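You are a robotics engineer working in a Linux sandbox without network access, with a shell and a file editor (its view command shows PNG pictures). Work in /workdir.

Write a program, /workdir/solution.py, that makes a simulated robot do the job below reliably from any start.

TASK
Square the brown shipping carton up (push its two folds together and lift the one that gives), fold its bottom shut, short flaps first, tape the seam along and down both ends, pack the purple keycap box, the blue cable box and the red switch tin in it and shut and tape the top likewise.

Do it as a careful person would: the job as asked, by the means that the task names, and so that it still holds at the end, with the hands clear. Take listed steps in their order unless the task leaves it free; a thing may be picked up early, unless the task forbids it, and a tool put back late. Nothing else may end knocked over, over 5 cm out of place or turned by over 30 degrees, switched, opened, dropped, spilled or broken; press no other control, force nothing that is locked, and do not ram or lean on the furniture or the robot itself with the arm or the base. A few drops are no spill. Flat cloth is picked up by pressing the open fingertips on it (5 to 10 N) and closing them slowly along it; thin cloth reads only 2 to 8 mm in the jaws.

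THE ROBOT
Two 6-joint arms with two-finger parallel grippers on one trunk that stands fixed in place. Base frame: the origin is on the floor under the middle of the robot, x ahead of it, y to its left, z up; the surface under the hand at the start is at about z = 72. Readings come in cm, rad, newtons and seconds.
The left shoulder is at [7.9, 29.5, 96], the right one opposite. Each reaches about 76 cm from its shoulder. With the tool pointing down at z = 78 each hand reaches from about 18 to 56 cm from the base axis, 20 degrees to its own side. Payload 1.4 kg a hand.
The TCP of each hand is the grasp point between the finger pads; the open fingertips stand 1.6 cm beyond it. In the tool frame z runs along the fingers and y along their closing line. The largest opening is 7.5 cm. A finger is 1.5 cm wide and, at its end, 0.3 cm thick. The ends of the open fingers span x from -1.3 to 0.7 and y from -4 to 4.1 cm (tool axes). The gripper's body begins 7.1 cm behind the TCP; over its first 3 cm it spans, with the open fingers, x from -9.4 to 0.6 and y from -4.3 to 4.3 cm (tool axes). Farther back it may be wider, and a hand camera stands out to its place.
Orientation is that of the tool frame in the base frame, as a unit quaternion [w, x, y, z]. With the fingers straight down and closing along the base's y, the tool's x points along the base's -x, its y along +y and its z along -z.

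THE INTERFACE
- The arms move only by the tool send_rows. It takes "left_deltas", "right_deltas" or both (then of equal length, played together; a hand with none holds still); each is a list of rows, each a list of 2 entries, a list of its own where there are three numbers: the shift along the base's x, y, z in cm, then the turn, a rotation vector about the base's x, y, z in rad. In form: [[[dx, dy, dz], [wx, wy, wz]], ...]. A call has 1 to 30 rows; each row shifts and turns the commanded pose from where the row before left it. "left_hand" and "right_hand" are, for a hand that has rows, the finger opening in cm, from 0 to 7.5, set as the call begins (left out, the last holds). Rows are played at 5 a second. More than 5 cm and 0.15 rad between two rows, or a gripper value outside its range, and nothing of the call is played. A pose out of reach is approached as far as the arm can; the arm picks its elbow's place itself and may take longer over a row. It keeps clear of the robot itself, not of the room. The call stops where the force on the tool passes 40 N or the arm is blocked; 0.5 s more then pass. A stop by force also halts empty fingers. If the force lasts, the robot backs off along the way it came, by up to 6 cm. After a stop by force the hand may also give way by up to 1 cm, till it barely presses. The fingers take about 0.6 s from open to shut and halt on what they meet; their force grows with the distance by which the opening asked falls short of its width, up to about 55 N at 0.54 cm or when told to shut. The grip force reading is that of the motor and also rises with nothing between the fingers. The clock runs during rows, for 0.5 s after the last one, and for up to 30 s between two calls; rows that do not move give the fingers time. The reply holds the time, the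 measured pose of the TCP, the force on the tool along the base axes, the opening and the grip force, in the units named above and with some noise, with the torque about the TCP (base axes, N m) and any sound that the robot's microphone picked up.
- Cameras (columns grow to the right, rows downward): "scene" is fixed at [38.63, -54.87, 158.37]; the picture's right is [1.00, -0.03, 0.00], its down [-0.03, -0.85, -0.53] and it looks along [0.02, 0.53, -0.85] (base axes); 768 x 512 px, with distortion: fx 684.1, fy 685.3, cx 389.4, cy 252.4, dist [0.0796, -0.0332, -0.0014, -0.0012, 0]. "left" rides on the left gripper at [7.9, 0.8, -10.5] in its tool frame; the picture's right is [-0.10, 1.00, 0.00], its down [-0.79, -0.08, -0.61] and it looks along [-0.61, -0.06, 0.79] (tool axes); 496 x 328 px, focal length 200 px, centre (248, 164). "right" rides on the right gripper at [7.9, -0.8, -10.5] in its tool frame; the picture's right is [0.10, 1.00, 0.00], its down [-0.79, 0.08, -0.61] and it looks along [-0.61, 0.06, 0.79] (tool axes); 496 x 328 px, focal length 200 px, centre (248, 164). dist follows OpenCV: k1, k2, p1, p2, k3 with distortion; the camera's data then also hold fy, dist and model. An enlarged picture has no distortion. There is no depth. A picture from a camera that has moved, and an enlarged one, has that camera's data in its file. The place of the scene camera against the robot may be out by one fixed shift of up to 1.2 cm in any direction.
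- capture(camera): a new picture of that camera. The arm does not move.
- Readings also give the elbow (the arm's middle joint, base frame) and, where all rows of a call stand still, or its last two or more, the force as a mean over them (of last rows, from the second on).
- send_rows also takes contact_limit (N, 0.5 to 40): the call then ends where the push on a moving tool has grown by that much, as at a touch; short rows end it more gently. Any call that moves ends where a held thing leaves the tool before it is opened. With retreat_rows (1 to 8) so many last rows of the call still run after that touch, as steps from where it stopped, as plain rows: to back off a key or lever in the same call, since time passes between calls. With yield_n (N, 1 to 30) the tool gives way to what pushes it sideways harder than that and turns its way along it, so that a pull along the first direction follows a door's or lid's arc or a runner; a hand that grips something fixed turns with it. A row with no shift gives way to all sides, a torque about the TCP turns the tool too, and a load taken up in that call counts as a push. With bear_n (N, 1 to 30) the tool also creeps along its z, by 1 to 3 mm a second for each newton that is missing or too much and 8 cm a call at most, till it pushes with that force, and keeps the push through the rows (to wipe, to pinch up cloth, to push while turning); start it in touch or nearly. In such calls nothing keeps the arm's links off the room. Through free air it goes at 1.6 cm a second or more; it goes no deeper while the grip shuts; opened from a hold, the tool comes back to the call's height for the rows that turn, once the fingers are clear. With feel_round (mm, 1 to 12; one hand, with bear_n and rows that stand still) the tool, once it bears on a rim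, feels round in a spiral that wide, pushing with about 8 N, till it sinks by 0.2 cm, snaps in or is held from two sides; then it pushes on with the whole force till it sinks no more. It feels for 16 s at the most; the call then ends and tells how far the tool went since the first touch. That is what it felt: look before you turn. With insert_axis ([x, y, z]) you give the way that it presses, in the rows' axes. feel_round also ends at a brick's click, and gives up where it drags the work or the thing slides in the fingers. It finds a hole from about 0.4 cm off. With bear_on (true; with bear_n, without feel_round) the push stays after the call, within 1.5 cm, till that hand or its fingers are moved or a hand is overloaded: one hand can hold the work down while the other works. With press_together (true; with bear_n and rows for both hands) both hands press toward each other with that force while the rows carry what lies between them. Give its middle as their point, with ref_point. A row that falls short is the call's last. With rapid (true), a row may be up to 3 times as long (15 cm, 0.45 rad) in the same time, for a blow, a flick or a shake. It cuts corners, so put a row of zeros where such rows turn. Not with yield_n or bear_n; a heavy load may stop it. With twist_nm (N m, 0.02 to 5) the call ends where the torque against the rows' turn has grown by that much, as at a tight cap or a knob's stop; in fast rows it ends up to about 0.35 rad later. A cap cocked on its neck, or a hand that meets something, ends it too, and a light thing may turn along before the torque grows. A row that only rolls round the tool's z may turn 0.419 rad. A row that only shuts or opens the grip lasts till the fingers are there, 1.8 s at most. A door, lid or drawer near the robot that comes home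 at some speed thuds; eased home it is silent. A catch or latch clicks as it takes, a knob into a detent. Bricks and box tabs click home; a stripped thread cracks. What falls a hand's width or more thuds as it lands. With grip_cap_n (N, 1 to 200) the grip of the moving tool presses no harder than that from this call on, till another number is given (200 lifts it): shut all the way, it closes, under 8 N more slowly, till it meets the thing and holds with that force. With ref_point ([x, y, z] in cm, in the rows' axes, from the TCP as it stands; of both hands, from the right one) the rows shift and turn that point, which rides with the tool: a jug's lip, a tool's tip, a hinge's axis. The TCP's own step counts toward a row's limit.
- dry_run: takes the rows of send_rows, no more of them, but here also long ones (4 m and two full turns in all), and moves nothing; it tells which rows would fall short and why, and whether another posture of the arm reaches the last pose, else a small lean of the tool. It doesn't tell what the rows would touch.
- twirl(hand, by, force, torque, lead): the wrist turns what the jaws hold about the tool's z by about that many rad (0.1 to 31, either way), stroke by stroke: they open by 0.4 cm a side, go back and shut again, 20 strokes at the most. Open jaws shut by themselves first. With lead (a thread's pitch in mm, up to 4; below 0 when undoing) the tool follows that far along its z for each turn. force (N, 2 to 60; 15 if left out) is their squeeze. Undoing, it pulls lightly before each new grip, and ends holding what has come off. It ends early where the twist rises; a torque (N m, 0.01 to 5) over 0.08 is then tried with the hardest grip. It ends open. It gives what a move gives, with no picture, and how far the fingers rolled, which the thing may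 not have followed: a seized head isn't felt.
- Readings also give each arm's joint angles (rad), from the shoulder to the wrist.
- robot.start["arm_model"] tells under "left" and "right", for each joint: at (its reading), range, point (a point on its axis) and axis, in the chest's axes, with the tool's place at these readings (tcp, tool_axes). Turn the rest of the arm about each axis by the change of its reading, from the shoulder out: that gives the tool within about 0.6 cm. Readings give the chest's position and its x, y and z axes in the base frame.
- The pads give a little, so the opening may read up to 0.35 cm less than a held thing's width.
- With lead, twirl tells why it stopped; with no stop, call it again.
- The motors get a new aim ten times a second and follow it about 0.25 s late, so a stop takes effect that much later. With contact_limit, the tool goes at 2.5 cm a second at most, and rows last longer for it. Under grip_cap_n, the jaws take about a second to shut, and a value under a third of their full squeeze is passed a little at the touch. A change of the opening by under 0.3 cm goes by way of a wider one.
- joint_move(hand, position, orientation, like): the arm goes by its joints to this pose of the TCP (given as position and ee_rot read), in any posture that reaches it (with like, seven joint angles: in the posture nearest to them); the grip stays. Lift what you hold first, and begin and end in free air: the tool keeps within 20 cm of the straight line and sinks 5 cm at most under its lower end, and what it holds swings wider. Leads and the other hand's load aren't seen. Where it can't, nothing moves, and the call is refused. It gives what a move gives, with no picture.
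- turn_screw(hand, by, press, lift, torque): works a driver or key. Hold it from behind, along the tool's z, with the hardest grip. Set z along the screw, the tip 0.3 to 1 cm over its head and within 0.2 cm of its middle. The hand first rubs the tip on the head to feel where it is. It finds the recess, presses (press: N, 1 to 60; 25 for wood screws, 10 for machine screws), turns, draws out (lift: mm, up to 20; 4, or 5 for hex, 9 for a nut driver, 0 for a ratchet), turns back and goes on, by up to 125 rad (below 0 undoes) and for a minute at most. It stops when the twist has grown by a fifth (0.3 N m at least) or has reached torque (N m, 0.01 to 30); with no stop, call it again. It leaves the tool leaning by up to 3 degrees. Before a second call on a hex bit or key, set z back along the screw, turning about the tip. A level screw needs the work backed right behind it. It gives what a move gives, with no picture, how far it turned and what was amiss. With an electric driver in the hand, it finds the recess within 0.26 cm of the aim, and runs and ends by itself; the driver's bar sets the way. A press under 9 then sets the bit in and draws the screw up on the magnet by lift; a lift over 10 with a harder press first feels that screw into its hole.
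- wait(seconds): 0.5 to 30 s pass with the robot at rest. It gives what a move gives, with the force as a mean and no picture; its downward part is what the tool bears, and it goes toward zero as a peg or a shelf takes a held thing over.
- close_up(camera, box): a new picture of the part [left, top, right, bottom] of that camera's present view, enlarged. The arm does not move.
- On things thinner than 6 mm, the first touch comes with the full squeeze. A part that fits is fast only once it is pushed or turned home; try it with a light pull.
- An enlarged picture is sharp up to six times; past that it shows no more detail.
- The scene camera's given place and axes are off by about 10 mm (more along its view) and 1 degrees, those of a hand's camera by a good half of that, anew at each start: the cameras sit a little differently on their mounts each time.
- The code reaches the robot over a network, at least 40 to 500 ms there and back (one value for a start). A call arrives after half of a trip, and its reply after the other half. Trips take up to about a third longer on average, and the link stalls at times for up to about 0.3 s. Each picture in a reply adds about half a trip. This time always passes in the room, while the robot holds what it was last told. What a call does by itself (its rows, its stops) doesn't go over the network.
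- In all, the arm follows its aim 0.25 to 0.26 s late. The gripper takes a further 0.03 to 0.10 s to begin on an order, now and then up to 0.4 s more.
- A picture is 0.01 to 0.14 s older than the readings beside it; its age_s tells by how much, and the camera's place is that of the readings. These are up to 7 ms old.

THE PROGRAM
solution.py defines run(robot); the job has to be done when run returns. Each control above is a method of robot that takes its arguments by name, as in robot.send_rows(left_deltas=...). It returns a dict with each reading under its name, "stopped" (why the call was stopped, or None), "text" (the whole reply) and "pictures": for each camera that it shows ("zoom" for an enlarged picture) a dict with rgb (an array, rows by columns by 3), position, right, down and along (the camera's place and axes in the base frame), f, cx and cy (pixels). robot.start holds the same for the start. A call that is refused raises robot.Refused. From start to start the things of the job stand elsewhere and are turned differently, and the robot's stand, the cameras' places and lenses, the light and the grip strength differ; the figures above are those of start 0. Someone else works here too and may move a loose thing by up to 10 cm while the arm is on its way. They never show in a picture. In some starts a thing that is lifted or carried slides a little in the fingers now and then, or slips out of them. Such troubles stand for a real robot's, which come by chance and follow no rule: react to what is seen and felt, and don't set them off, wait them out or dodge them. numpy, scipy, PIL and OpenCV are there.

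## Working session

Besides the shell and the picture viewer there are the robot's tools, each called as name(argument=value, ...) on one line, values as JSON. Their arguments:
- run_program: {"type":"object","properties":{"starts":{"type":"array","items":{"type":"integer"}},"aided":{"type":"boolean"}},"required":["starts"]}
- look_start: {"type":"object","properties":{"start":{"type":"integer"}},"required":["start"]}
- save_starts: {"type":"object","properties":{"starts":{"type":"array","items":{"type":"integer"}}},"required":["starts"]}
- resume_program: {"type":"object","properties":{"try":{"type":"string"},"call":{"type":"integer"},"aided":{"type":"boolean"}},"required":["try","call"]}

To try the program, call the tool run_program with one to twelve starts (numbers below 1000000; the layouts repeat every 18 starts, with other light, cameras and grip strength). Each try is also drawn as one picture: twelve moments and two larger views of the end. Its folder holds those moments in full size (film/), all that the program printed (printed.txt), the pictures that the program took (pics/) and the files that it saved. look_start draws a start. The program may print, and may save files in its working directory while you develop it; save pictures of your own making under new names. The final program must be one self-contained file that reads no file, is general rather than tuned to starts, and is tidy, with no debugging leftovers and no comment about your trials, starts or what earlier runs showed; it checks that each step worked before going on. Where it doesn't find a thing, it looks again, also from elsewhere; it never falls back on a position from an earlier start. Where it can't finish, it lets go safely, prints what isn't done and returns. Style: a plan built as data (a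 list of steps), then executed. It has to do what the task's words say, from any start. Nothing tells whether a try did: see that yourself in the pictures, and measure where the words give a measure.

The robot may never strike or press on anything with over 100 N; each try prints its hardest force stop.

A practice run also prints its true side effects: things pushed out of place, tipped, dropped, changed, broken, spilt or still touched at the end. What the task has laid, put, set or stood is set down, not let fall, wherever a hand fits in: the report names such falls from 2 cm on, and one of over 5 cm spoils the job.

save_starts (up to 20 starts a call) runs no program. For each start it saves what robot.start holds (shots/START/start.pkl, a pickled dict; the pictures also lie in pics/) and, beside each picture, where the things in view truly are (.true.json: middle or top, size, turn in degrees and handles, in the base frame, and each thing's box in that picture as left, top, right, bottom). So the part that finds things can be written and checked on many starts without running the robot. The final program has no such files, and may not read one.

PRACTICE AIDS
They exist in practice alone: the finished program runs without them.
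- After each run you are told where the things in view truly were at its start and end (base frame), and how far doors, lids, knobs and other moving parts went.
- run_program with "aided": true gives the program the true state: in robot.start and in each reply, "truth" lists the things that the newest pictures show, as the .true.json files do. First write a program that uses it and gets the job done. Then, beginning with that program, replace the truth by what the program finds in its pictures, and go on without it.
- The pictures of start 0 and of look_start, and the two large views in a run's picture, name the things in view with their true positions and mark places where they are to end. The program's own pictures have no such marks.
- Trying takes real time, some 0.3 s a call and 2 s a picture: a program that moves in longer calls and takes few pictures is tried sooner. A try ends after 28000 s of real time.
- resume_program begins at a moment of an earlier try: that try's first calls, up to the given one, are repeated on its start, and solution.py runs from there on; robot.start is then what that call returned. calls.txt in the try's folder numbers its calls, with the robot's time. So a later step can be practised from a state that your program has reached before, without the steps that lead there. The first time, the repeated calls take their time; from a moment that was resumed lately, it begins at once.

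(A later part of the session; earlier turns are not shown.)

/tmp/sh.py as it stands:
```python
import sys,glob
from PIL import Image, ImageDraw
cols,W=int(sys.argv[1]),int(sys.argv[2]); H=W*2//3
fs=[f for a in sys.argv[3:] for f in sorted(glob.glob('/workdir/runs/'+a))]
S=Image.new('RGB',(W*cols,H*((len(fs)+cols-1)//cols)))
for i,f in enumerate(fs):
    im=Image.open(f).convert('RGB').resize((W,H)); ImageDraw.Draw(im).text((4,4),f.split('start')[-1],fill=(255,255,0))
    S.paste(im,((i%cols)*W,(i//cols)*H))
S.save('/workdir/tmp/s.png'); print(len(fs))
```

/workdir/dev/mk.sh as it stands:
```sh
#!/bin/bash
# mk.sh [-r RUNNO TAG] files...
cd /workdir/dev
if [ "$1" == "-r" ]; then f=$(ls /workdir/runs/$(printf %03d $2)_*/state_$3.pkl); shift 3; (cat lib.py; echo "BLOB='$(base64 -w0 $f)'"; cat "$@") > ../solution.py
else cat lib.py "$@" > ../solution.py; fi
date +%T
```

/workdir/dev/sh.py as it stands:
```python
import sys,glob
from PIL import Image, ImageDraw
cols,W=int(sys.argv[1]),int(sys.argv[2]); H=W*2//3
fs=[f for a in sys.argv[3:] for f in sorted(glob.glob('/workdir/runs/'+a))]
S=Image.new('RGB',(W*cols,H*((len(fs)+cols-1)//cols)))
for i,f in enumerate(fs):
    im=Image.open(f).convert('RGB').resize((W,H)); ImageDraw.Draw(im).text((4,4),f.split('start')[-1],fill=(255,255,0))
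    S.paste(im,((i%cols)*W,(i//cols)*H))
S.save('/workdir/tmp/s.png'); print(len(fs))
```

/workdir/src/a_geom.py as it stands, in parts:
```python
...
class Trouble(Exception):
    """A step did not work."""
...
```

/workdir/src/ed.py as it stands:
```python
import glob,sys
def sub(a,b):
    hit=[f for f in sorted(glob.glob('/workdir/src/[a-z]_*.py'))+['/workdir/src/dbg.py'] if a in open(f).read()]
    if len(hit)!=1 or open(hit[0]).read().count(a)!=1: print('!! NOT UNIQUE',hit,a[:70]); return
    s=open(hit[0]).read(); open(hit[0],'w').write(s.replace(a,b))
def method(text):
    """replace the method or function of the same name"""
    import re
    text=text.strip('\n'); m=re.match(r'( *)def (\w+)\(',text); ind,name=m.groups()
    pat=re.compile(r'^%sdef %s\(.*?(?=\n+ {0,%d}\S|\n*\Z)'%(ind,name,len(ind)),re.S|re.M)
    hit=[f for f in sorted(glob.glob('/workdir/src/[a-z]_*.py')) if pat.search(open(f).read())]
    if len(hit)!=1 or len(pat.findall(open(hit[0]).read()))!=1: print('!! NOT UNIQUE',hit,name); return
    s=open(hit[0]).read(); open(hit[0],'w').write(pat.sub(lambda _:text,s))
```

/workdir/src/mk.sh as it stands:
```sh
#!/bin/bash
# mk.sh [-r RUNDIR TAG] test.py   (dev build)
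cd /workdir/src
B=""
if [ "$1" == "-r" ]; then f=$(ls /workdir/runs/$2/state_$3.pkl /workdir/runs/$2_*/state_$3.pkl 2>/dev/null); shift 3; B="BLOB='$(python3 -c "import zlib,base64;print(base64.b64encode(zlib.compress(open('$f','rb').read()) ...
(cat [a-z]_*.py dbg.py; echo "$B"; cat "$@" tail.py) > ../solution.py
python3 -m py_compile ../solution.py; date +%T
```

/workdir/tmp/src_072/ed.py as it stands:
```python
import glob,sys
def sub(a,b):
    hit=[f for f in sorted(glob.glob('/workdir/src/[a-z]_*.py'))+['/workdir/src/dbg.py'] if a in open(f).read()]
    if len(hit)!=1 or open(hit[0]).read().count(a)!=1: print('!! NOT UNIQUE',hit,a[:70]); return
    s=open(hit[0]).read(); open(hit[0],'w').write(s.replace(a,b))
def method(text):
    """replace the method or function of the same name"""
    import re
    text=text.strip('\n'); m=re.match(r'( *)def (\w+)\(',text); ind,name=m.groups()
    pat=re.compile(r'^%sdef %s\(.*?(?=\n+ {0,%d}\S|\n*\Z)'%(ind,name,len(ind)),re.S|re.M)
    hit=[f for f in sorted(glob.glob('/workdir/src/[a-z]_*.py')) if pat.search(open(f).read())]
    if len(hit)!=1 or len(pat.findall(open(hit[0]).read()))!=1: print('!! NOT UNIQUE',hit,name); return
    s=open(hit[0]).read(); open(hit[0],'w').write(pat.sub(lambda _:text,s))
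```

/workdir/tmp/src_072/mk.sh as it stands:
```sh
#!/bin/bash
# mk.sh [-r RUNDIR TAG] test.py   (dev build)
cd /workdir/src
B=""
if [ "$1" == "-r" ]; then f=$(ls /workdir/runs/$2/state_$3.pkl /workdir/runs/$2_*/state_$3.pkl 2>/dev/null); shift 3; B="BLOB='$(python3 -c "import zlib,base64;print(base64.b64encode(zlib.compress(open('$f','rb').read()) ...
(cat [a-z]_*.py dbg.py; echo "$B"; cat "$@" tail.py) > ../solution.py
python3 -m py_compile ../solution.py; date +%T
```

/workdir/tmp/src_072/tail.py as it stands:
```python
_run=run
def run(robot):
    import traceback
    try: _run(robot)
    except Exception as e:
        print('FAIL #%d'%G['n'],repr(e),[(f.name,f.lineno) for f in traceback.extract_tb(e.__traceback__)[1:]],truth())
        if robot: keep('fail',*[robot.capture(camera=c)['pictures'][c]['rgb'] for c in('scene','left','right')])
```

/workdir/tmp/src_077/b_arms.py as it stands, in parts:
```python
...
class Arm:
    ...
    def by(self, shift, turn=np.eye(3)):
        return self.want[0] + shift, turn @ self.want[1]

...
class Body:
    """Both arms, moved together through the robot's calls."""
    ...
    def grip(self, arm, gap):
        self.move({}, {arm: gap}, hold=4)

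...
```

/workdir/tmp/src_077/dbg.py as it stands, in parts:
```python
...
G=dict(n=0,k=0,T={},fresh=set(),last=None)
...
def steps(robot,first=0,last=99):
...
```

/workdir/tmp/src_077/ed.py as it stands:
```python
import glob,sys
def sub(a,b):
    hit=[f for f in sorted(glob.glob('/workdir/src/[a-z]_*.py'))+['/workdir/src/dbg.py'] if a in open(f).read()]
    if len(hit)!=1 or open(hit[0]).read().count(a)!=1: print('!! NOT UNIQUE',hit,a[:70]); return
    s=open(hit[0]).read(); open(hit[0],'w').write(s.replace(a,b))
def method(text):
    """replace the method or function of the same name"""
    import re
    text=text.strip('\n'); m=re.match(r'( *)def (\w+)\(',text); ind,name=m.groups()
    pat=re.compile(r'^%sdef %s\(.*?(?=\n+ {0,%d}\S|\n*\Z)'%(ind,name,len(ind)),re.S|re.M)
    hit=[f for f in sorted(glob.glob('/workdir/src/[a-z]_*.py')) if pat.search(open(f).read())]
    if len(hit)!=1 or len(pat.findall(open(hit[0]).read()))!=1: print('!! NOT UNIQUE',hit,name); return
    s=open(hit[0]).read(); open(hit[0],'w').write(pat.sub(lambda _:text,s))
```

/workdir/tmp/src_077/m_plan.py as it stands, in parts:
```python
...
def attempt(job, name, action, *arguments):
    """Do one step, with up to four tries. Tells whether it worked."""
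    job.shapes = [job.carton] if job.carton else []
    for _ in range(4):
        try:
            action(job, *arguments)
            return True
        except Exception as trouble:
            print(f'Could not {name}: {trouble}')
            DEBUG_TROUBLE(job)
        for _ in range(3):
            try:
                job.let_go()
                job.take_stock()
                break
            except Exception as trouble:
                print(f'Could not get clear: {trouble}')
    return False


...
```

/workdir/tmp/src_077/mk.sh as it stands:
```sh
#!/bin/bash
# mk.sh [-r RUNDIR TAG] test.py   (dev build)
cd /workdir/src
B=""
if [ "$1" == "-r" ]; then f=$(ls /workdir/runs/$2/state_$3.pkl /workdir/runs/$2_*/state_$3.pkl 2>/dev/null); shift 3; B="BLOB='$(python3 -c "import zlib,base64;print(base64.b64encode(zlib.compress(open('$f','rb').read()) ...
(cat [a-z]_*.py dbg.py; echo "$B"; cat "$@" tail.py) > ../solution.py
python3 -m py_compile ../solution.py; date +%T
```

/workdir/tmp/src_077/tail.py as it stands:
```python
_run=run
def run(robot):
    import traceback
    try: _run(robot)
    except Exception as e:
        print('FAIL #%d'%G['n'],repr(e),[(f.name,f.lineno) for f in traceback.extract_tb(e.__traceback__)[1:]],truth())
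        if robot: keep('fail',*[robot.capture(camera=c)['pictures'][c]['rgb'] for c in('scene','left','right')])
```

```bash
cd /workdir; grep -vE "^#[0-9]+ -?[0-9.]+ (-?[0-9.]+ -?[0-9]+ )?\[" runs/079_start227/log.txt | cut -c1-170 | tail -48
```

```text
#605 STEP 22 tape the top
#609 see [44.1 -9.4 77.9] 5 w89 [87. 43. 86. 43.] 0.88 287 T [44.2 -9.7 77.9] 5 t90 w90 b 89? 89? 89 89 t 86 44 86 43
#614 see [44.  -9.5 78. ] 5 w89 [88. 42. 84. 44.] 0.85 248 T [44.2 -9.7 77.9] 5 t90 w90 b 89 89 89 89 t 86 44 86 43
#621 see [ 45.2 -16.4  78. ] 44 w89 [87. 43. 83. 44.] 0.84 215 T [ 45.3 -16.4  77.9] 44 t90 w90 b 89? 89 89 89 t 86 44 86 43
#635 see [ 45.2 -16.2  77.9] 44 w90 [84. 42. 83. 43.] 0.96 308 T [ 45.3 -16.4  77.9] 44 t90 w90 b 89? 89? 89 89 t 86 44 86 43
#641 low way [8, 8, 9, 10, 12, 13, 13, 14, 15, 16, 18, 19, 21, 22]
#644 hold 6.0 -8
Could not tape the top: the tape gun has slid in the fingers
#644 TROUBLE #644 the tape gun has slid in the fingers [('seal', 1897), ('tape', 1840)] T [ 45.4 -16.5  77.9] 44 t90 w90 b 89? 89? 89 89 t 90 90 90 85
#650 low way None
#663 see [ 45.2 -16.3  78.1] 44 w90 [89. 94. 88. 93.] 0.88 229 T [ 45.4 -16.5  77.9] 44 t90 w90 b 89? 89? 89? 89? t 87? 52 87? 49?
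#663 see [ 45.3 -16.3  77.9] 44 w90 [84. 48. 88. 51.] 1.00 396 T [ 45.4 -16.5  77.9] 44 t90 w90 b 89? 89? 89? 89? t 87? 52 87? 49?
#666 see [ 45.3 -16.3  78. ] 44 w90 [86. 48. 84. 53.] 0.96 217 T [ 45.4 -16.5  77.9] 44 t90 w90 b 89? 89? 89? 89? t 87? 52 87? 49?
#679 see [ 45.4 -16.3  77.9] 45 w90 [85. 48. 85. 51.] 0.97 323 T [ 45.4 -16.5  77.9] 44 t90 w90 b 89? 89? 89 89 t 87 52 87 49
#685 low way [8, 8, 9, 10, 12, 13, 13, 14, 15, 16, 18, 19, 21, 22]
  [701] heard: snap
Could not tape the top: the roller did not get onto the top
#701 TROUBLE #701 the roller did not get onto the top [('seal', 1897), ('tape', 1859)] T [ 45.5 -16.7  77.9] 45 t90 w90 b 89? 89? 89 90 t 90 90 90 87
#706 low way [25, 25, 25, 24, 21, 20, 18, 15, 14, 13, 12, 10, 9, 8]
#719 see [ 45.3 -16.4  78. ] 44 w90 [90. 93. 88. 93.] 0.83 239 T [ 45.5 -16.7  77.9] 45 t90 w90 b 89? 89? 89? 90? t 87? 52 87? 51?
#719 see [ 45.3 -16.4  77.9] 45 w90 [84. 49. 85. 51.] 0.99 398 T [ 45.5 -16.7  77.9] 45 t90 w90 b 89? 89? 89? 90? t 87? 52 87? 51?
#737 gun True [0.8 1.2 0. ] 1.6006356661723231
#738 see [ 45.3 -16.5  77.9] 45 w90 [87. 50. 83. 54.] 0.96 220 T [ 45.5 -16.7  77.9] 45 t90 w90 b 89? 89? 89? 90? t 87 52 87? 51?
Could not tape the top: the tape gun is not in the hand
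#747 TROUBLE #747 the tape gun is not in the hand [('seal', 1895), ('bad', 2223), ('take_gun', 1824)] T [ 45.5 -16.7  77.9] 45 t90 w90 b 89? 89? 89? 90? t 87 52 87? 51?
  [751] stopped in row 1 (right hand): the held thing left the tool; the commanded pose is now the measured one
#758 see [ 45.3 -16.4  77.9] 45 w90 [84. 49. 87. 51.] 1.00 393 T [ 45.5 -16.7  77.9] 45 t90 w90 b 89? 89? 89? 90? t 87 52 87? 51?
#758 see [ 45.4 -16.4  77.9] 45 w90 [84. 49. 87. 51.] 1.00 394 T [ 45.5 -16.7  77.9] 45 t90 w90 b 89? 89? 89? 90? t 87 52 87? 51?
#761 see [ 45.4 -16.5  78. ] 45 w90 [86. 50. 83. 54.] 0.97 218 T [ 45.5 -16.7  77.9] 45 t90 w90 b 89? 89? 89? 90? t 87 52 87? 51?
#774 see [ 45.5 -16.5  77.9] 45 w90 [85. 50. 83. 51.] 0.96 322 T [ 45.5 -16.7  77.9] 45 t90 w90 b 89? 89? 89 89 t 87 52 87 51
#780 low way [8, 8, 9, 10, 12, 12, 13, 14, 15, 16, 18, 26, 27, 28]
#783 hold 0.0 0
#800 T [ 45.5 -16.8  77.9] 45 t90 w90 b 89? 89? 89 90 t 90 90 90 90
#808  l [48.1 -9.5 82.9] err [ 0.3  0.3 -0.8] [2. 1. 2.] felt [-0.1  0.9 -9.6] gap 0.0
  [823] heard: snap, rip
#825 T [ 45.6 -16.8  77.9] 45 t90 w90 b 89? 89? 89 90? t 90 90 90 90
  [829] heard: snap
#830 low way [33, 33, 25, 24, 24, 22, 20, 19, 16, 15, 13, 12, 10, 8]
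#840 see [ 45.5 -16.7  78.1] 45 w90 [89. 84. 90. 84.] 0.95 164 T [ 45.6 -16.8  77.9] 45 t90 w90 b 89? 89? 89? 90? t 90? 90 90? 90?
#843 taped left [7.6 7.4 7.5 7.5 7.5 6.  5.8 5.9]
#846 taped right [8.3 8.  8.4 8.4 8.1 5.5 5.2 5.2]
#846 SAVED 22 13s
#846 STEP 23 put the tape gun back
#865 gun True [0.8 0.8 0. ] 1.301662880305992
#865 SAVED 23 14s
#865 STEP 24 take the hands away
#866 SAVED 24 14s
```

```bash
cd /workdir; grep -E "^ *(74[0-9]|75[0-3])\b" runs/079_start227/calls.txt | cut -c1-200; grep -B1 -A3 "#739" runs/079_start227/log.txt | cut -c1-200 | head; python3 dev/sh.py 3 520 '079_start227/v*fail747*'
```

```text
740 1418.2 s close_up
741 1418.4 s capture
742 1420.3 s send_rows
743 1422.0 s send_rows
744 1423.0 s send_rows
745 1425.5 s send_rows
746 1426.9 s send_rows
747 1428.0 s send_rows
748 1428.1 s close_up
749 1428.4 s capture
750 1428.6 s capture
751 1429.5 s send_rows
752 1431.5 s send_rows
753 1434.6 s send_rows
3
```

View /workdir/tmp/s.png

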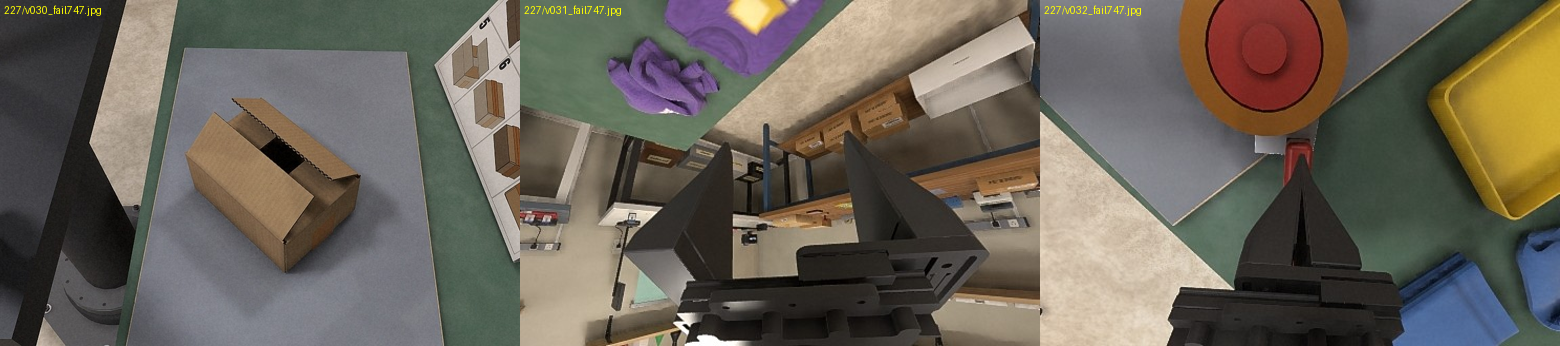

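```bash
cd /workdir/src; cat > /tmp/e.py <<'E'
from ed import *
sub('''with up to four tries. Tells whether it worked."""
    job.shapes = [job.carton] if job.carton else []
    for _ in range(4):''','''with up to six tries. Tells whether it worked."""
    job.shapes = [job.carton] if job.carton else []
    for _ in range(6):''')
E
PYTHONPATH=.:$PYTHONPATH python3 /tmp/e.py; grep -n "max'" *.py | head; cat > t4.py <<'E'
def run(robot):
    move=Body.move; n=[0]
    def bad(self,goals,*a,**k):
        w=goals.get(self.right)
        if isinstance(w,list) and len(w)==15 and self.right.load:
            n[0]+=1
            if n[0] in (1,3):
                move(self,{self.right:w[:10 if n[0]==1 else 7]}); self.grip(self.right,2.8); self.right.load=None; move(self,{self.right:self.right.by(Z*8)}); self.grip(self.right,0)
                raise Trouble('sabotage')
        return move(self,goals,*a,**k)
    Body.move=bad
    G['max']=5
    steps(robot,22,24)
E
./mk.sh -r 077_start227 21 t4.py
```

```text
dbg.py:68:    if len(G['tr'])>=G.get('max',5): raise RuntimeError('too many troubles')
t1.py:1:def run(robot): G['max']=4; steps(robot)
t2.py:1:def run(robot): G['max']=4; steps(robot,0,2)
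t3.py:16:    G['max']=6; steps(robot)
t4.py:10:    G['max']=4
13:27:06
```

resume_program(try="runs/077_start227", call=604, aided=true)

```text
start 227: the program ran to its end; ended at 1381 s after 155 calls; force stops 0; side effects: order tape gun on the floor; picture: runs/080_start227/film.png
truly, at the start (base frame, cm): brown shipping carton middle [46.7, -13.6, 73.1], turned -46.0 degrees; purple keycap box middle [43.1, 14.8, 74.4], turned -11.0 degrees; brown shipping carton inside top [43.7, -16.5, 80.7], turned -46.0 degrees; blue cable box middle [54.8, 18.5, 74.6], turned -67.0 degrees; red switch tin middle [33.4, 6.0, 75.0], turned 11.0 degrees; brown shipping carton left bottom flap middle [38.7, -17.1, 73.7], turned to 0.0 degrees (shut 90.0, open 0.0); brown shipping carton front bottom flap middle [40.5, -19.5, 73.1], turned to 0.0 degrees (shut 90.0, open 0.0); brown shipping carton left wall middle [44.7, -11.4, 73.7], turned to 2.0 degrees (shut 90.0, open 0.0); packing board middle [48.0, -19.9, 72.4], turned -92.0 degrees; brown shipping carton left top flap middle [50.6, -5.7, 73.7], turned to 0.0 degrees (shut 90.0, open 0.0); brown shipping carton back bottom flap middle [50.9, -30.4, 74.0], turned to 0.0 degrees (shut 90.0, open 0.0); brown shipping carton front top flap middle [53.0, -7.6, 73.1], turned to 0.0 degrees (shut 90.0, open 0.0); brown shipping carton back wall middle [57.1, -24.4, 74.0], turned to 178.0 degrees (shut 90.0, open 0.0); brown shipping carton right bottom flap middle [53.2, -32.3, 73.3], turned to -0.0 degrees (shut 90.0, open 0.0); brown shipping carton right wall middle [59.2, -26.6, 73.3], turned to 2.0 degrees (shut 90.0, open 0.0); brown shipping carton back top flap middle [63.3, -18.4, 74.0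], turned to 0.0 degrees (shut 90.0, open 0.0)
truly, at the end (base frame, cm): brown shipping carton middle [51.1, -10.9, 77.9], turned -45.0 degrees; purple keycap box middle [49.6, -21.1, 75.1], turned 46.0 degrees; brown shipping carton back top flap middle [42.3, -19.7, 85.0], turned to 52.5 degrees (shut 90.0, open 0.0); brown shipping carton front top flap middle [49.0, -13.0, 85.2], turned to 50.1 degrees (shut 90.0, open 0.0); brown shipping carton left top flap middle [40.8, -11.5, 82.5], turned to 87.1 degrees (shut 90.0, open 0.0); brown shipping carton right top flap middle [50.5, -21.2, 82.5], turned to 87.2 degrees (shut 90.0, open 0.0); brown shipping carton back wall middle [40.2, -21.8, 77.9], turned to 90.1 degrees (shut 90.0, open 0.0); brown shipping carton left wall middle [38.1, -8.8, 77.9], turned to 89.9 degrees (shut 90.0, open 0.0); brown shipping carton right wall middle [53.2, -23.9, 77.9], turned to 89.9 degrees (shut 90.0, open 0.0); brown shipping carton left bottom flap middle [40.8, -11.5, 73.5], turned to 89.7 degrees (shut 90.0, open 0.0); brown shipping carton front bottom flap middle [48.4, -13.6, 73.1], turned to 89.9 degrees (shut 90.0, open 0.0); brown shipping carton right bottom flap middle [50.5, -21.2, 73.5], turned to 89.7 degrees (shut 90.0, open 0.0); packing board middle [48.0, -20.0, 72.4], turned -92.0 degrees; folded purple t-shirt middle [39.5, 54.9, 75.1], turned -89.0 degrees; folded purple t-shirt middle [39.2, 55.2, 73.0], turned -91.0 degrees
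truly, parts that move: brown shipping carton left bottom flap turns from 90 (shut) to 0 (open) degrees: 0 at the start, 0 to 89.7 on the way, 89.7 at the end; brown shipping carton front bottom flap turns from 90 (shut) to 0 (open) degrees: 0 at the start, 0 to 89.9 on the way, 89.9 at the end; brown shipping carton left wall turns from 90 (shut) to 0 (open) degrees: 2 at the start, 2 to 89.9 on the way, 89.9 at the end; brown shipping carton left top flap turns from 90 (shut) to 0 (open) degrees: 0 at the start, 0 to 90 on the way, 87.1 at the end; brown shipping carton back bottom flap turns from 90 (shut) to 0 (open) degrees: 0 at the start, 0 to 89.8 on the way, 89.8 at the end; brown shipping carton front top flap turns from 90 (shut) to 0 (open) degrees: 0 at the start, 0 to 85.4 on the way, 50.1 at the end; brown shipping carton back wall turns from 90 (shut) to 0 (open) degrees: 178 at the start, 90.1 to 178 on the way, 90.1 at the end; brown shipping carton right bottom flap turns from 90 (shut) to 0 (open) degrees: -0 at the start, -0 to 89.7 on the way, 89.7 at the end
clock None T [ 45.7 -16.4  77.9] 45 t90 w90 b 89 89? 89 89 t 87 52 87 50
#645 sabotage [('seal', 1897), ('tape', 1838), ('carry_gun', 1383)]
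#673 the tape gun is not to be seen [('seal', 1893), ('turn_gun', 1445), ('have_gun_at', 1436)]
#700 the tape gun is not to be seen [('seal', 1893), ('turn_gun', 1445), ('have_gun_at', 1436)]
#726 the tape gun is not to be seen [('seal', 1893), ('turn_gun', 1445), ('have_gun_at', 1436)]
#753 the tape gun is not to be seen [('seal', 1893), ('turn_gun', 1445), ('have_gun_at', 1436)]
FAIL #756 RuntimeError('too many troubles') [('run', 2230), ('steps', 2213), ('attempt', 2120), ('DEBUG_TROUBLE', 2203)] T [ 45.7 -16.4  77.9] 45 t90 w90 b 89 89? 89 89 t 87 52 87 50
```

```bash
cd /workdir; grep -vE "^#[0-9]+ (see|-?[0-9.]+ (-?[0-9.]+ -?[0-9]+ )?\[)" runs/080_start227/log.txt | cut -c1-150 | tail -36; python3 dev/sh.py 4 390 '080_start227/v*fail*'
```

```text
#641 low way [8, 8, 9, 10, 12, 12, 13, 14, 15, 16, 18, 26, 27, 28]
Could not tape the top: sabotage
#645 TROUBLE #645 sabotage [('seal', 1897), ('tape', 1838), ('carry_gun', 1383)] T [ 45.7 -16.4  77.9] 45 t90 w90 b 89? 89? 89 89 t 90 90 90 85
#658 spot tape [ 38.4 -59.  141.7  -0.3   0.    0. ] 0.55 54 [23.0, -48.6, 96.8] 136.0
  [659] heard: thud, thud
#661 spot tape [ 43.5 -51.3  46.6   0.    0.    0. ] 0.00 0 [23.0, -48.6, 96.8] 136.0
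#664 spot tape [ 43.5 -51.3  46.6   0.    0.    0. ] 0.00 0 [23.0, -48.6, 96.8] 136.0
#667 spot tape [ 26.5 -35.5  68.1   0.    0.    0. ] 0.11 7 [23.0, -48.6, 96.8] 136.0
#670 spot tape [ 43.5 -51.3  46.6   0.    0.    0. ] 0.00 0 [23.0, -48.6, 96.8] 136.0
#673 spot tape [ 43.5 -51.3  46.6   0.    0.    0. ] 0.00 0 [23.0, -48.6, 96.8] 136.0
Could not tape the top: the tape gun is not to be seen
#673 TROUBLE #673 the tape gun is not to be seen [('seal', 1893), ('turn_gun', 1445), ('have_gun_at', 1436)] T [ 45.7 -16.4  77.9] 45 t90 w90 b 89 89?
#685 spot tape [ 43.5 -51.3  46.6   0.    0.    0. ] 0.00 0 [23.0, -48.6, 96.8] 136.0
#688 spot tape [ 43.5 -51.3  46.6   0.    0.    0. ] 0.00 0 [23.0, -48.6, 96.8] 136.0
#691 spot tape [ 43.5 -51.3  46.6   0.    0.    0. ] 0.00 0 [23.0, -48.6, 96.8] 136.0
#694 spot tape [ 43.5 -51.3  46.6   0.    0.    0. ] 0.00 0 [23.0, -48.6, 96.8] 136.0
#697 spot tape [ 43.5 -51.3  46.6   0.    0.    0. ] 0.00 0 [23.0, -48.6, 96.8] 136.0
#700 spot tape [ 43.5 -51.3  46.6   0.    0.    0. ] 0.00 0 [23.0, -48.6, 96.8] 136.0
Could not tape the top: the tape gun is not to be seen
#700 TROUBLE #700 the tape gun is not to be seen [('seal', 1893), ('turn_gun', 1445), ('have_gun_at', 1436)] T [ 45.7 -16.4  77.9] 45 t90 w90 b 89 89?
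#711 spot tape [ 43.5 -51.3  46.6   0.    0.    0. ] 0.00 0 [23.0, -48.6, 96.8] 136.0
#714 spot tape [ 43.5 -51.3  46.6   0.    0.    0. ] 0.00 0 [23.0, -48.6, 96.8] 136.0
#717 spot tape [ 43.5 -51.3  46.6   0.    0.    0. ] 0.00 0 [23.0, -48.6, 96.8] 136.0
#720 spot tape [ 43.5 -51.3  46.6   0.    0.    0. ] 0.00 0 [23.0, -48.6, 96.8] 136.0
#723 spot tape [ 43.5 -51.3  46.6   0.    0.    0. ] 0.00 0 [23.0, -48.6, 96.8] 136.0
#726 spot tape [ 43.5 -51.3  46.6   0.    0.    0. ] 0.00 0 [23.0, -48.6, 96.8] 136.0
Could not tape the top: the tape gun is not to be seen
#726 TROUBLE #726 the tape gun is not to be seen [('seal', 1893), ('turn_gun', 1445), ('have_gun_at', 1436)] T [ 45.7 -16.4  77.9] 45 t90 w90 b 89 89?
#738 spot tape [ 43.5 -51.3  46.6   0.    0.    0. ] 0.00 0 [23.0, -48.6, 96.8] 136.0
#741 spot tape [ 43.5 -51.3  46.6   0.    0.    0. ] 0.00 0 [23.0, -48.6, 96.8] 136.0
#744 spot tape [ 43.5 -51.3  46.6   0.    0.    0. ] 0.00 0 [23.0, -48.6, 96.8] 136.0
#747 spot tape [ 26.5 -35.3  67.9   0.    0.    0. ] 0.12 7 [23.0, -48.6, 96.8] 136.0
#750 spot tape [ 43.5 -51.3  46.6   0.    0.    0. ] 0.00 0 [23.0, -48.6, 96.8] 136.0
#753 spot tape [ 43.5 -51.3  46.6   0.    0.    0. ] 0.00 0 [23.0, -48.6, 96.8] 136.0
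Could not tape the top: the tape gun is not to be seen
#753 TROUBLE #753 the tape gun is not to be seen [('seal', 1893), ('turn_gun', 1445), ('have_gun_at', 1436)] T [ 45.7 -16.4  77.9] 45 t90 w90 b 89 89?
18
```

```bash
cd /workdir; ls runs/080_start227 | grep jpg | head -24 | tr '\n' ' '; python3 dev/sh.py 4 390 '080_start227/v*fail645*' '080_start227/v01[0-8]_[ct]*'
```

```text
v001_c609.jpg v002_c609.jpg v003_c614.jpg v004_c614.jpg v005_c614.jpg v006_c621.jpg v007_c621.jpg v008_c621.jpg v009_c635.jpg v010_c635.jpg v011_fail645.jpg v012_fail645.jpg v013_fail645.jpg v014_c656.jpg v015_c656.jpg v016_c656.jpg v017_c656.jpg v018_tape.jpg v019_tape.jpg v020_tape.jpg v021_tape.jpg v022_tape.jpg v023_tape.jpg v024_tape.jpg 9
```

View /workdir/tmp/s.png

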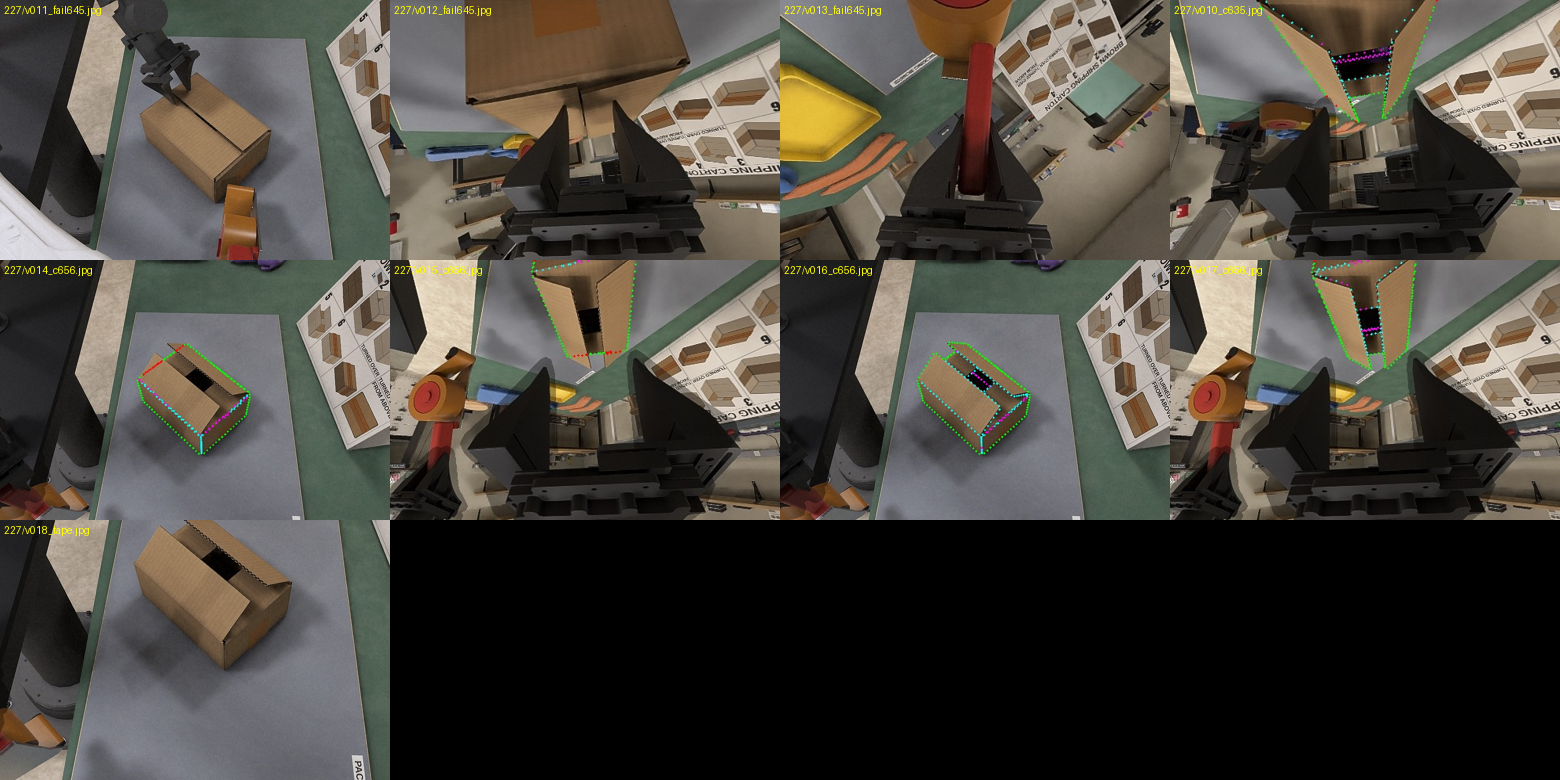

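```bash
cd /workdir/src; sed -i 's/self.grip(self.right,2.8)/self.grip(self.right,6)/' t4.py; ./mk.sh -r 077_start227 21 t4.py
```

```text
13:34:05
```

resume_program(try="runs/077_start227", call=604, aided=true)

```text
start 227: the program ran to its end; ended at 1394 s after 164 calls; force stops 0; side effects: none; picture: runs/081_start227/film.png
truly, at the start (base frame, cm): brown shipping carton middle [46.7, -13.6, 73.1], turned -46.0 degrees; purple keycap box middle [43.1, 14.8, 74.4], turned -11.0 degrees; brown shipping carton inside top [43.7, -16.5, 80.7], turned -46.0 degrees; blue cable box middle [54.8, 18.5, 74.6], turned -67.0 degrees; red switch tin middle [33.4, 6.0, 75.0], turned 11.0 degrees; brown shipping carton left bottom flap middle [38.7, -17.1, 73.7], turned to 0.0 degrees (shut 90.0, open 0.0); brown shipping carton front bottom flap middle [40.5, -19.5, 73.1], turned to 0.0 degrees (shut 90.0, open 0.0); brown shipping carton left wall middle [44.7, -11.4, 73.7], turned to 2.0 degrees (shut 90.0, open 0.0); packing board middle [48.0, -19.9, 72.4], turned -92.0 degrees; brown shipping carton left top flap middle [50.6, -5.7, 73.7], turned to 0.0 degrees (shut 90.0, open 0.0); brown shipping carton back bottom flap middle [50.9, -30.4, 74.0], turned to 0.0 degrees (shut 90.0, open 0.0); brown shipping carton front top flap middle [53.0, -7.6, 73.1], turned to 0.0 degrees (shut 90.0, open 0.0); brown shipping carton back wall middle [57.1, -24.4, 74.0], turned to 178.0 degrees (shut 90.0, open 0.0); brown shipping carton right bottom flap middle [53.2, -32.3, 73.3], turned to -0.0 degrees (shut 90.0, open 0.0); brown shipping carton right wall middle [59.2, -26.6, 73.3], turned to 2.0 degrees (shut 90.0, open 0.0); brown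 shipping carton back top flap middle [63.3, -18.4, 74.0], turned to 0.0 degrees (shut 90.0, open 0.0)
truly, at the end (base frame, cm): brown shipping carton middle [51.0, -10.9, 77.9], turned -45.0 degrees; purple keycap box middle [49.5, -21.0, 75.1], turned 46.0 degrees; brown shipping carton front top flap middle [48.9, -12.9, 85.2], turned to 50.2 degrees (shut 90.0, open 0.0); brown shipping carton back top flap middle [42.2, -19.6, 85.0], turned to 52.4 degrees (shut 90.0, open 0.0); brown shipping carton right top flap middle [50.4, -21.2, 82.5], turned to 87.2 degrees (shut 90.0, open 0.0); brown shipping carton left top flap middle [40.7, -11.4, 82.5], turned to 87.1 degrees (shut 90.0, open 0.0); brown shipping carton back wall middle [40.1, -21.7, 77.9], turned to 90.1 degrees (shut 90.0, open 0.0); brown shipping carton right wall middle [53.1, -23.9, 77.9], turned to 89.9 degrees (shut 90.0, open 0.0); brown shipping carton front bottom flap middle [48.3, -13.5, 73.1], turned to 89.9 degrees (shut 90.0, open 0.0); brown shipping carton right bottom flap middle [50.4, -21.1, 73.5], turned to 89.7 degrees (shut 90.0, open 0.0); packing board middle [48.0, -20.0, 72.4], turned -92.0 degrees; brown shipping carton left bottom flap middle [40.7, -11.4, 73.5], turned to 89.7 degrees (shut 90.0, open 0.0); folded purple t-shirt middle [39.5, 54.9, 75.1], turned -89.0 degrees; folded purple t-shirt middle [39.2, 55.2, 73.0], turned -91.0 degrees; red tape gun middle [55.6, -52.4, 78.3], turned 126.0 degrees
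truly, parts that move: brown shipping carton left bottom flap turns from 90 (shut) to 0 (open) degrees: 0 at the start, 0 to 89.7 on the way, 89.7 at the end; brown shipping carton front bottom flap turns from 90 (shut) to 0 (open) degrees: 0 at the start, 0 to 89.9 on the way, 89.9 at the end; brown shipping carton left wall turns from 90 (shut) to 0 (open) degrees: 2 at the start, 2 to 89.9 on the way, 89.9 at the end; brown shipping carton left top flap turns from 90 (shut) to 0 (open) degrees: 0 at the start, 0 to 90 on the way, 87.1 at the end; brown shipping carton back bottom flap turns from 90 (shut) to 0 (open) degrees: 0 at the start, 0 to 89.8 on the way, 89.8 at the end; brown shipping carton front top flap turns from 90 (shut) to 0 (open) degrees: 0 at the start, 0 to 85.6 on the way, 50.2 at the end; brown shipping carton back wall turns from 90 (shut) to 0 (open) degrees: 178 at the start, 90.1 to 178 on the way, 90.1 at the end; brown shipping carton right bottom flap turns from 90 (shut) to 0 (open) degrees: -0 at the start, -0 to 89.7 on the way, 89.7 at the end
clock None T [ 45.5 -16.3  77.9] 45 t90 w90 b 89 89? 89 89 t 87 52 87 50
#645 sabotage [('seal', 1897), ('tape', 1838), ('carry_gun', 1383)]
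#686 the tape gun is not to be seen [('seal', 1893), ('turn_gun', 1445), ('have_gun_at', 1438)]
#711 the tape gun is not to be seen [('seal', 1893), ('turn_gun', 1445), ('have_gun_at', 1436)]
#736 the tape gun is not to be seen [('seal', 1893), ('turn_gun', 1445), ('have_gun_at', 1436)]
#762 the tape gun is not to be seen [('seal', 1893), ('turn_gun', 1445), ('have_gun_at', 1436)]
FAIL #765 RuntimeError('too many troubles') [('run', 2230), ('steps', 2213), ('attempt', 2120), ('DEBUG_TROUBLE', 2203)] T [ 45.5 -16.3  77.9] 45 t90 w90 b 89 89? 89 89 t 87 52 87 50
```

```bash
cd /workdir; grep -vE "^#[0-9]+ (see|-?[0-9.]+ (-?[0-9.]+ -?[0-9]+ )?\[)" runs/081_start227/log.txt | cut -c1-130 | head -24; python3 dev/sh.py 4 390 '081_start227/v01[89]_*' '081_start227/v02[0-5]_*'
```

```text
#605 STEP 22 tape the top
#641 low way [8, 8, 9, 10, 12, 12, 13, 14, 15, 16, 18, 26, 27, 28]
Could not tape the top: sabotage
#645 TROUBLE #645 sabotage [('seal', 1897), ('tape', 1838), ('carry_gun', 1383)] T [ 45.5 -16.2  77.9] 45 t90 w90 b 89? 89? 89 89 
#658 spot tape [ 62.2 -57.3 311.4  -0.    0.    0. ] 0.47 56 [55.8, -52.3, 78.3] 129.0
#661 spot tape [ 61.6 -55.7 313.8  -0.    0.    0. ] 0.44 48 [55.8, -52.3, 78.3] 129.0
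#664 spot tape [ 62.  -56.1 312.   -0.    0.    0. ] 0.35 38 [55.8, -52.3, 78.3] 129.0
#667 spot tape [ 53.2 -49.7 124.8  -0.    0.    0. ] 0.66 39 [55.8, -52.3, 78.3] 129.0
#671 spot tape [ 51.7 -52.1 131.4   0.    0.    0. ] 0.40 30 [55.8, -52.3, 78.3] 129.0
#674 spot tape [ 53.3 -48.6 119.    0.    0.    0. ] 0.38 32 [55.6, -52.4, 78.3] 126.0
#677 spot tape [ 61.9 -56.7 310.1   0.    0.    0. ] 0.36 36 [55.6, -52.4, 78.3] 126.0
#680 spot tape [ 53.5 -49.4 119.8   0.    0.    0. ] 0.55 54 [55.6, -52.4, 78.3] 126.0
#683 spot tape [ 53.9 -49.  117.1   0.    0.    0. ] 0.28 30 [55.6, -52.4, 78.3] 126.0
#686 spot tape [ 53.2 -49.7 124.8   0.    0.    0. ] 0.00 0 [55.6, -52.4, 78.3] 126.0
Could not tape the top: the tape gun is not to be seen
#686 TROUBLE #686 the tape gun is not to be seen [('seal', 1893), ('turn_gun', 1445), ('have_gun_at', 1438)] T [ 45.5 -16.3  77.9]
#696 spot tape [ 53.2 -49.7 124.8   0.    0.    0. ] 0.00 0 [55.6, -52.4, 78.3] 126.0
#699 spot tape [ 53.3 -48.4 119.3   0.    0.    0. ] 0.42 38 [55.6, -52.4, 78.3] 126.0
#702 spot tape [ 62.  -56.8 310.3   0.    0.    0. ] 0.35 35 [55.6, -52.4, 78.3] 126.0
#705 spot tape [ 53.5 -49.3 119.8   0.    0.    0. ] 0.55 54 [55.6, -52.4, 78.3] 126.0
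#708 spot tape [ 54.  -48.9 116.6   0.    0.    0. ] 0.28 30 [55.6, -52.4, 78.3] 126.0
#711 spot tape [ 53.2 -49.7 124.8  -0.    0.    0. ] 0.00 0 [55.6, -52.4, 78.3] 126.0
Could not tape the top: the tape gun is not to be seen
#711 TROUBLE #711 the tape gun is not to be seen [('seal', 1893), ('turn_gun', 1445), ('have_gun_at', 1436)] T [ 45.5 -16.3  77.9]
8
```

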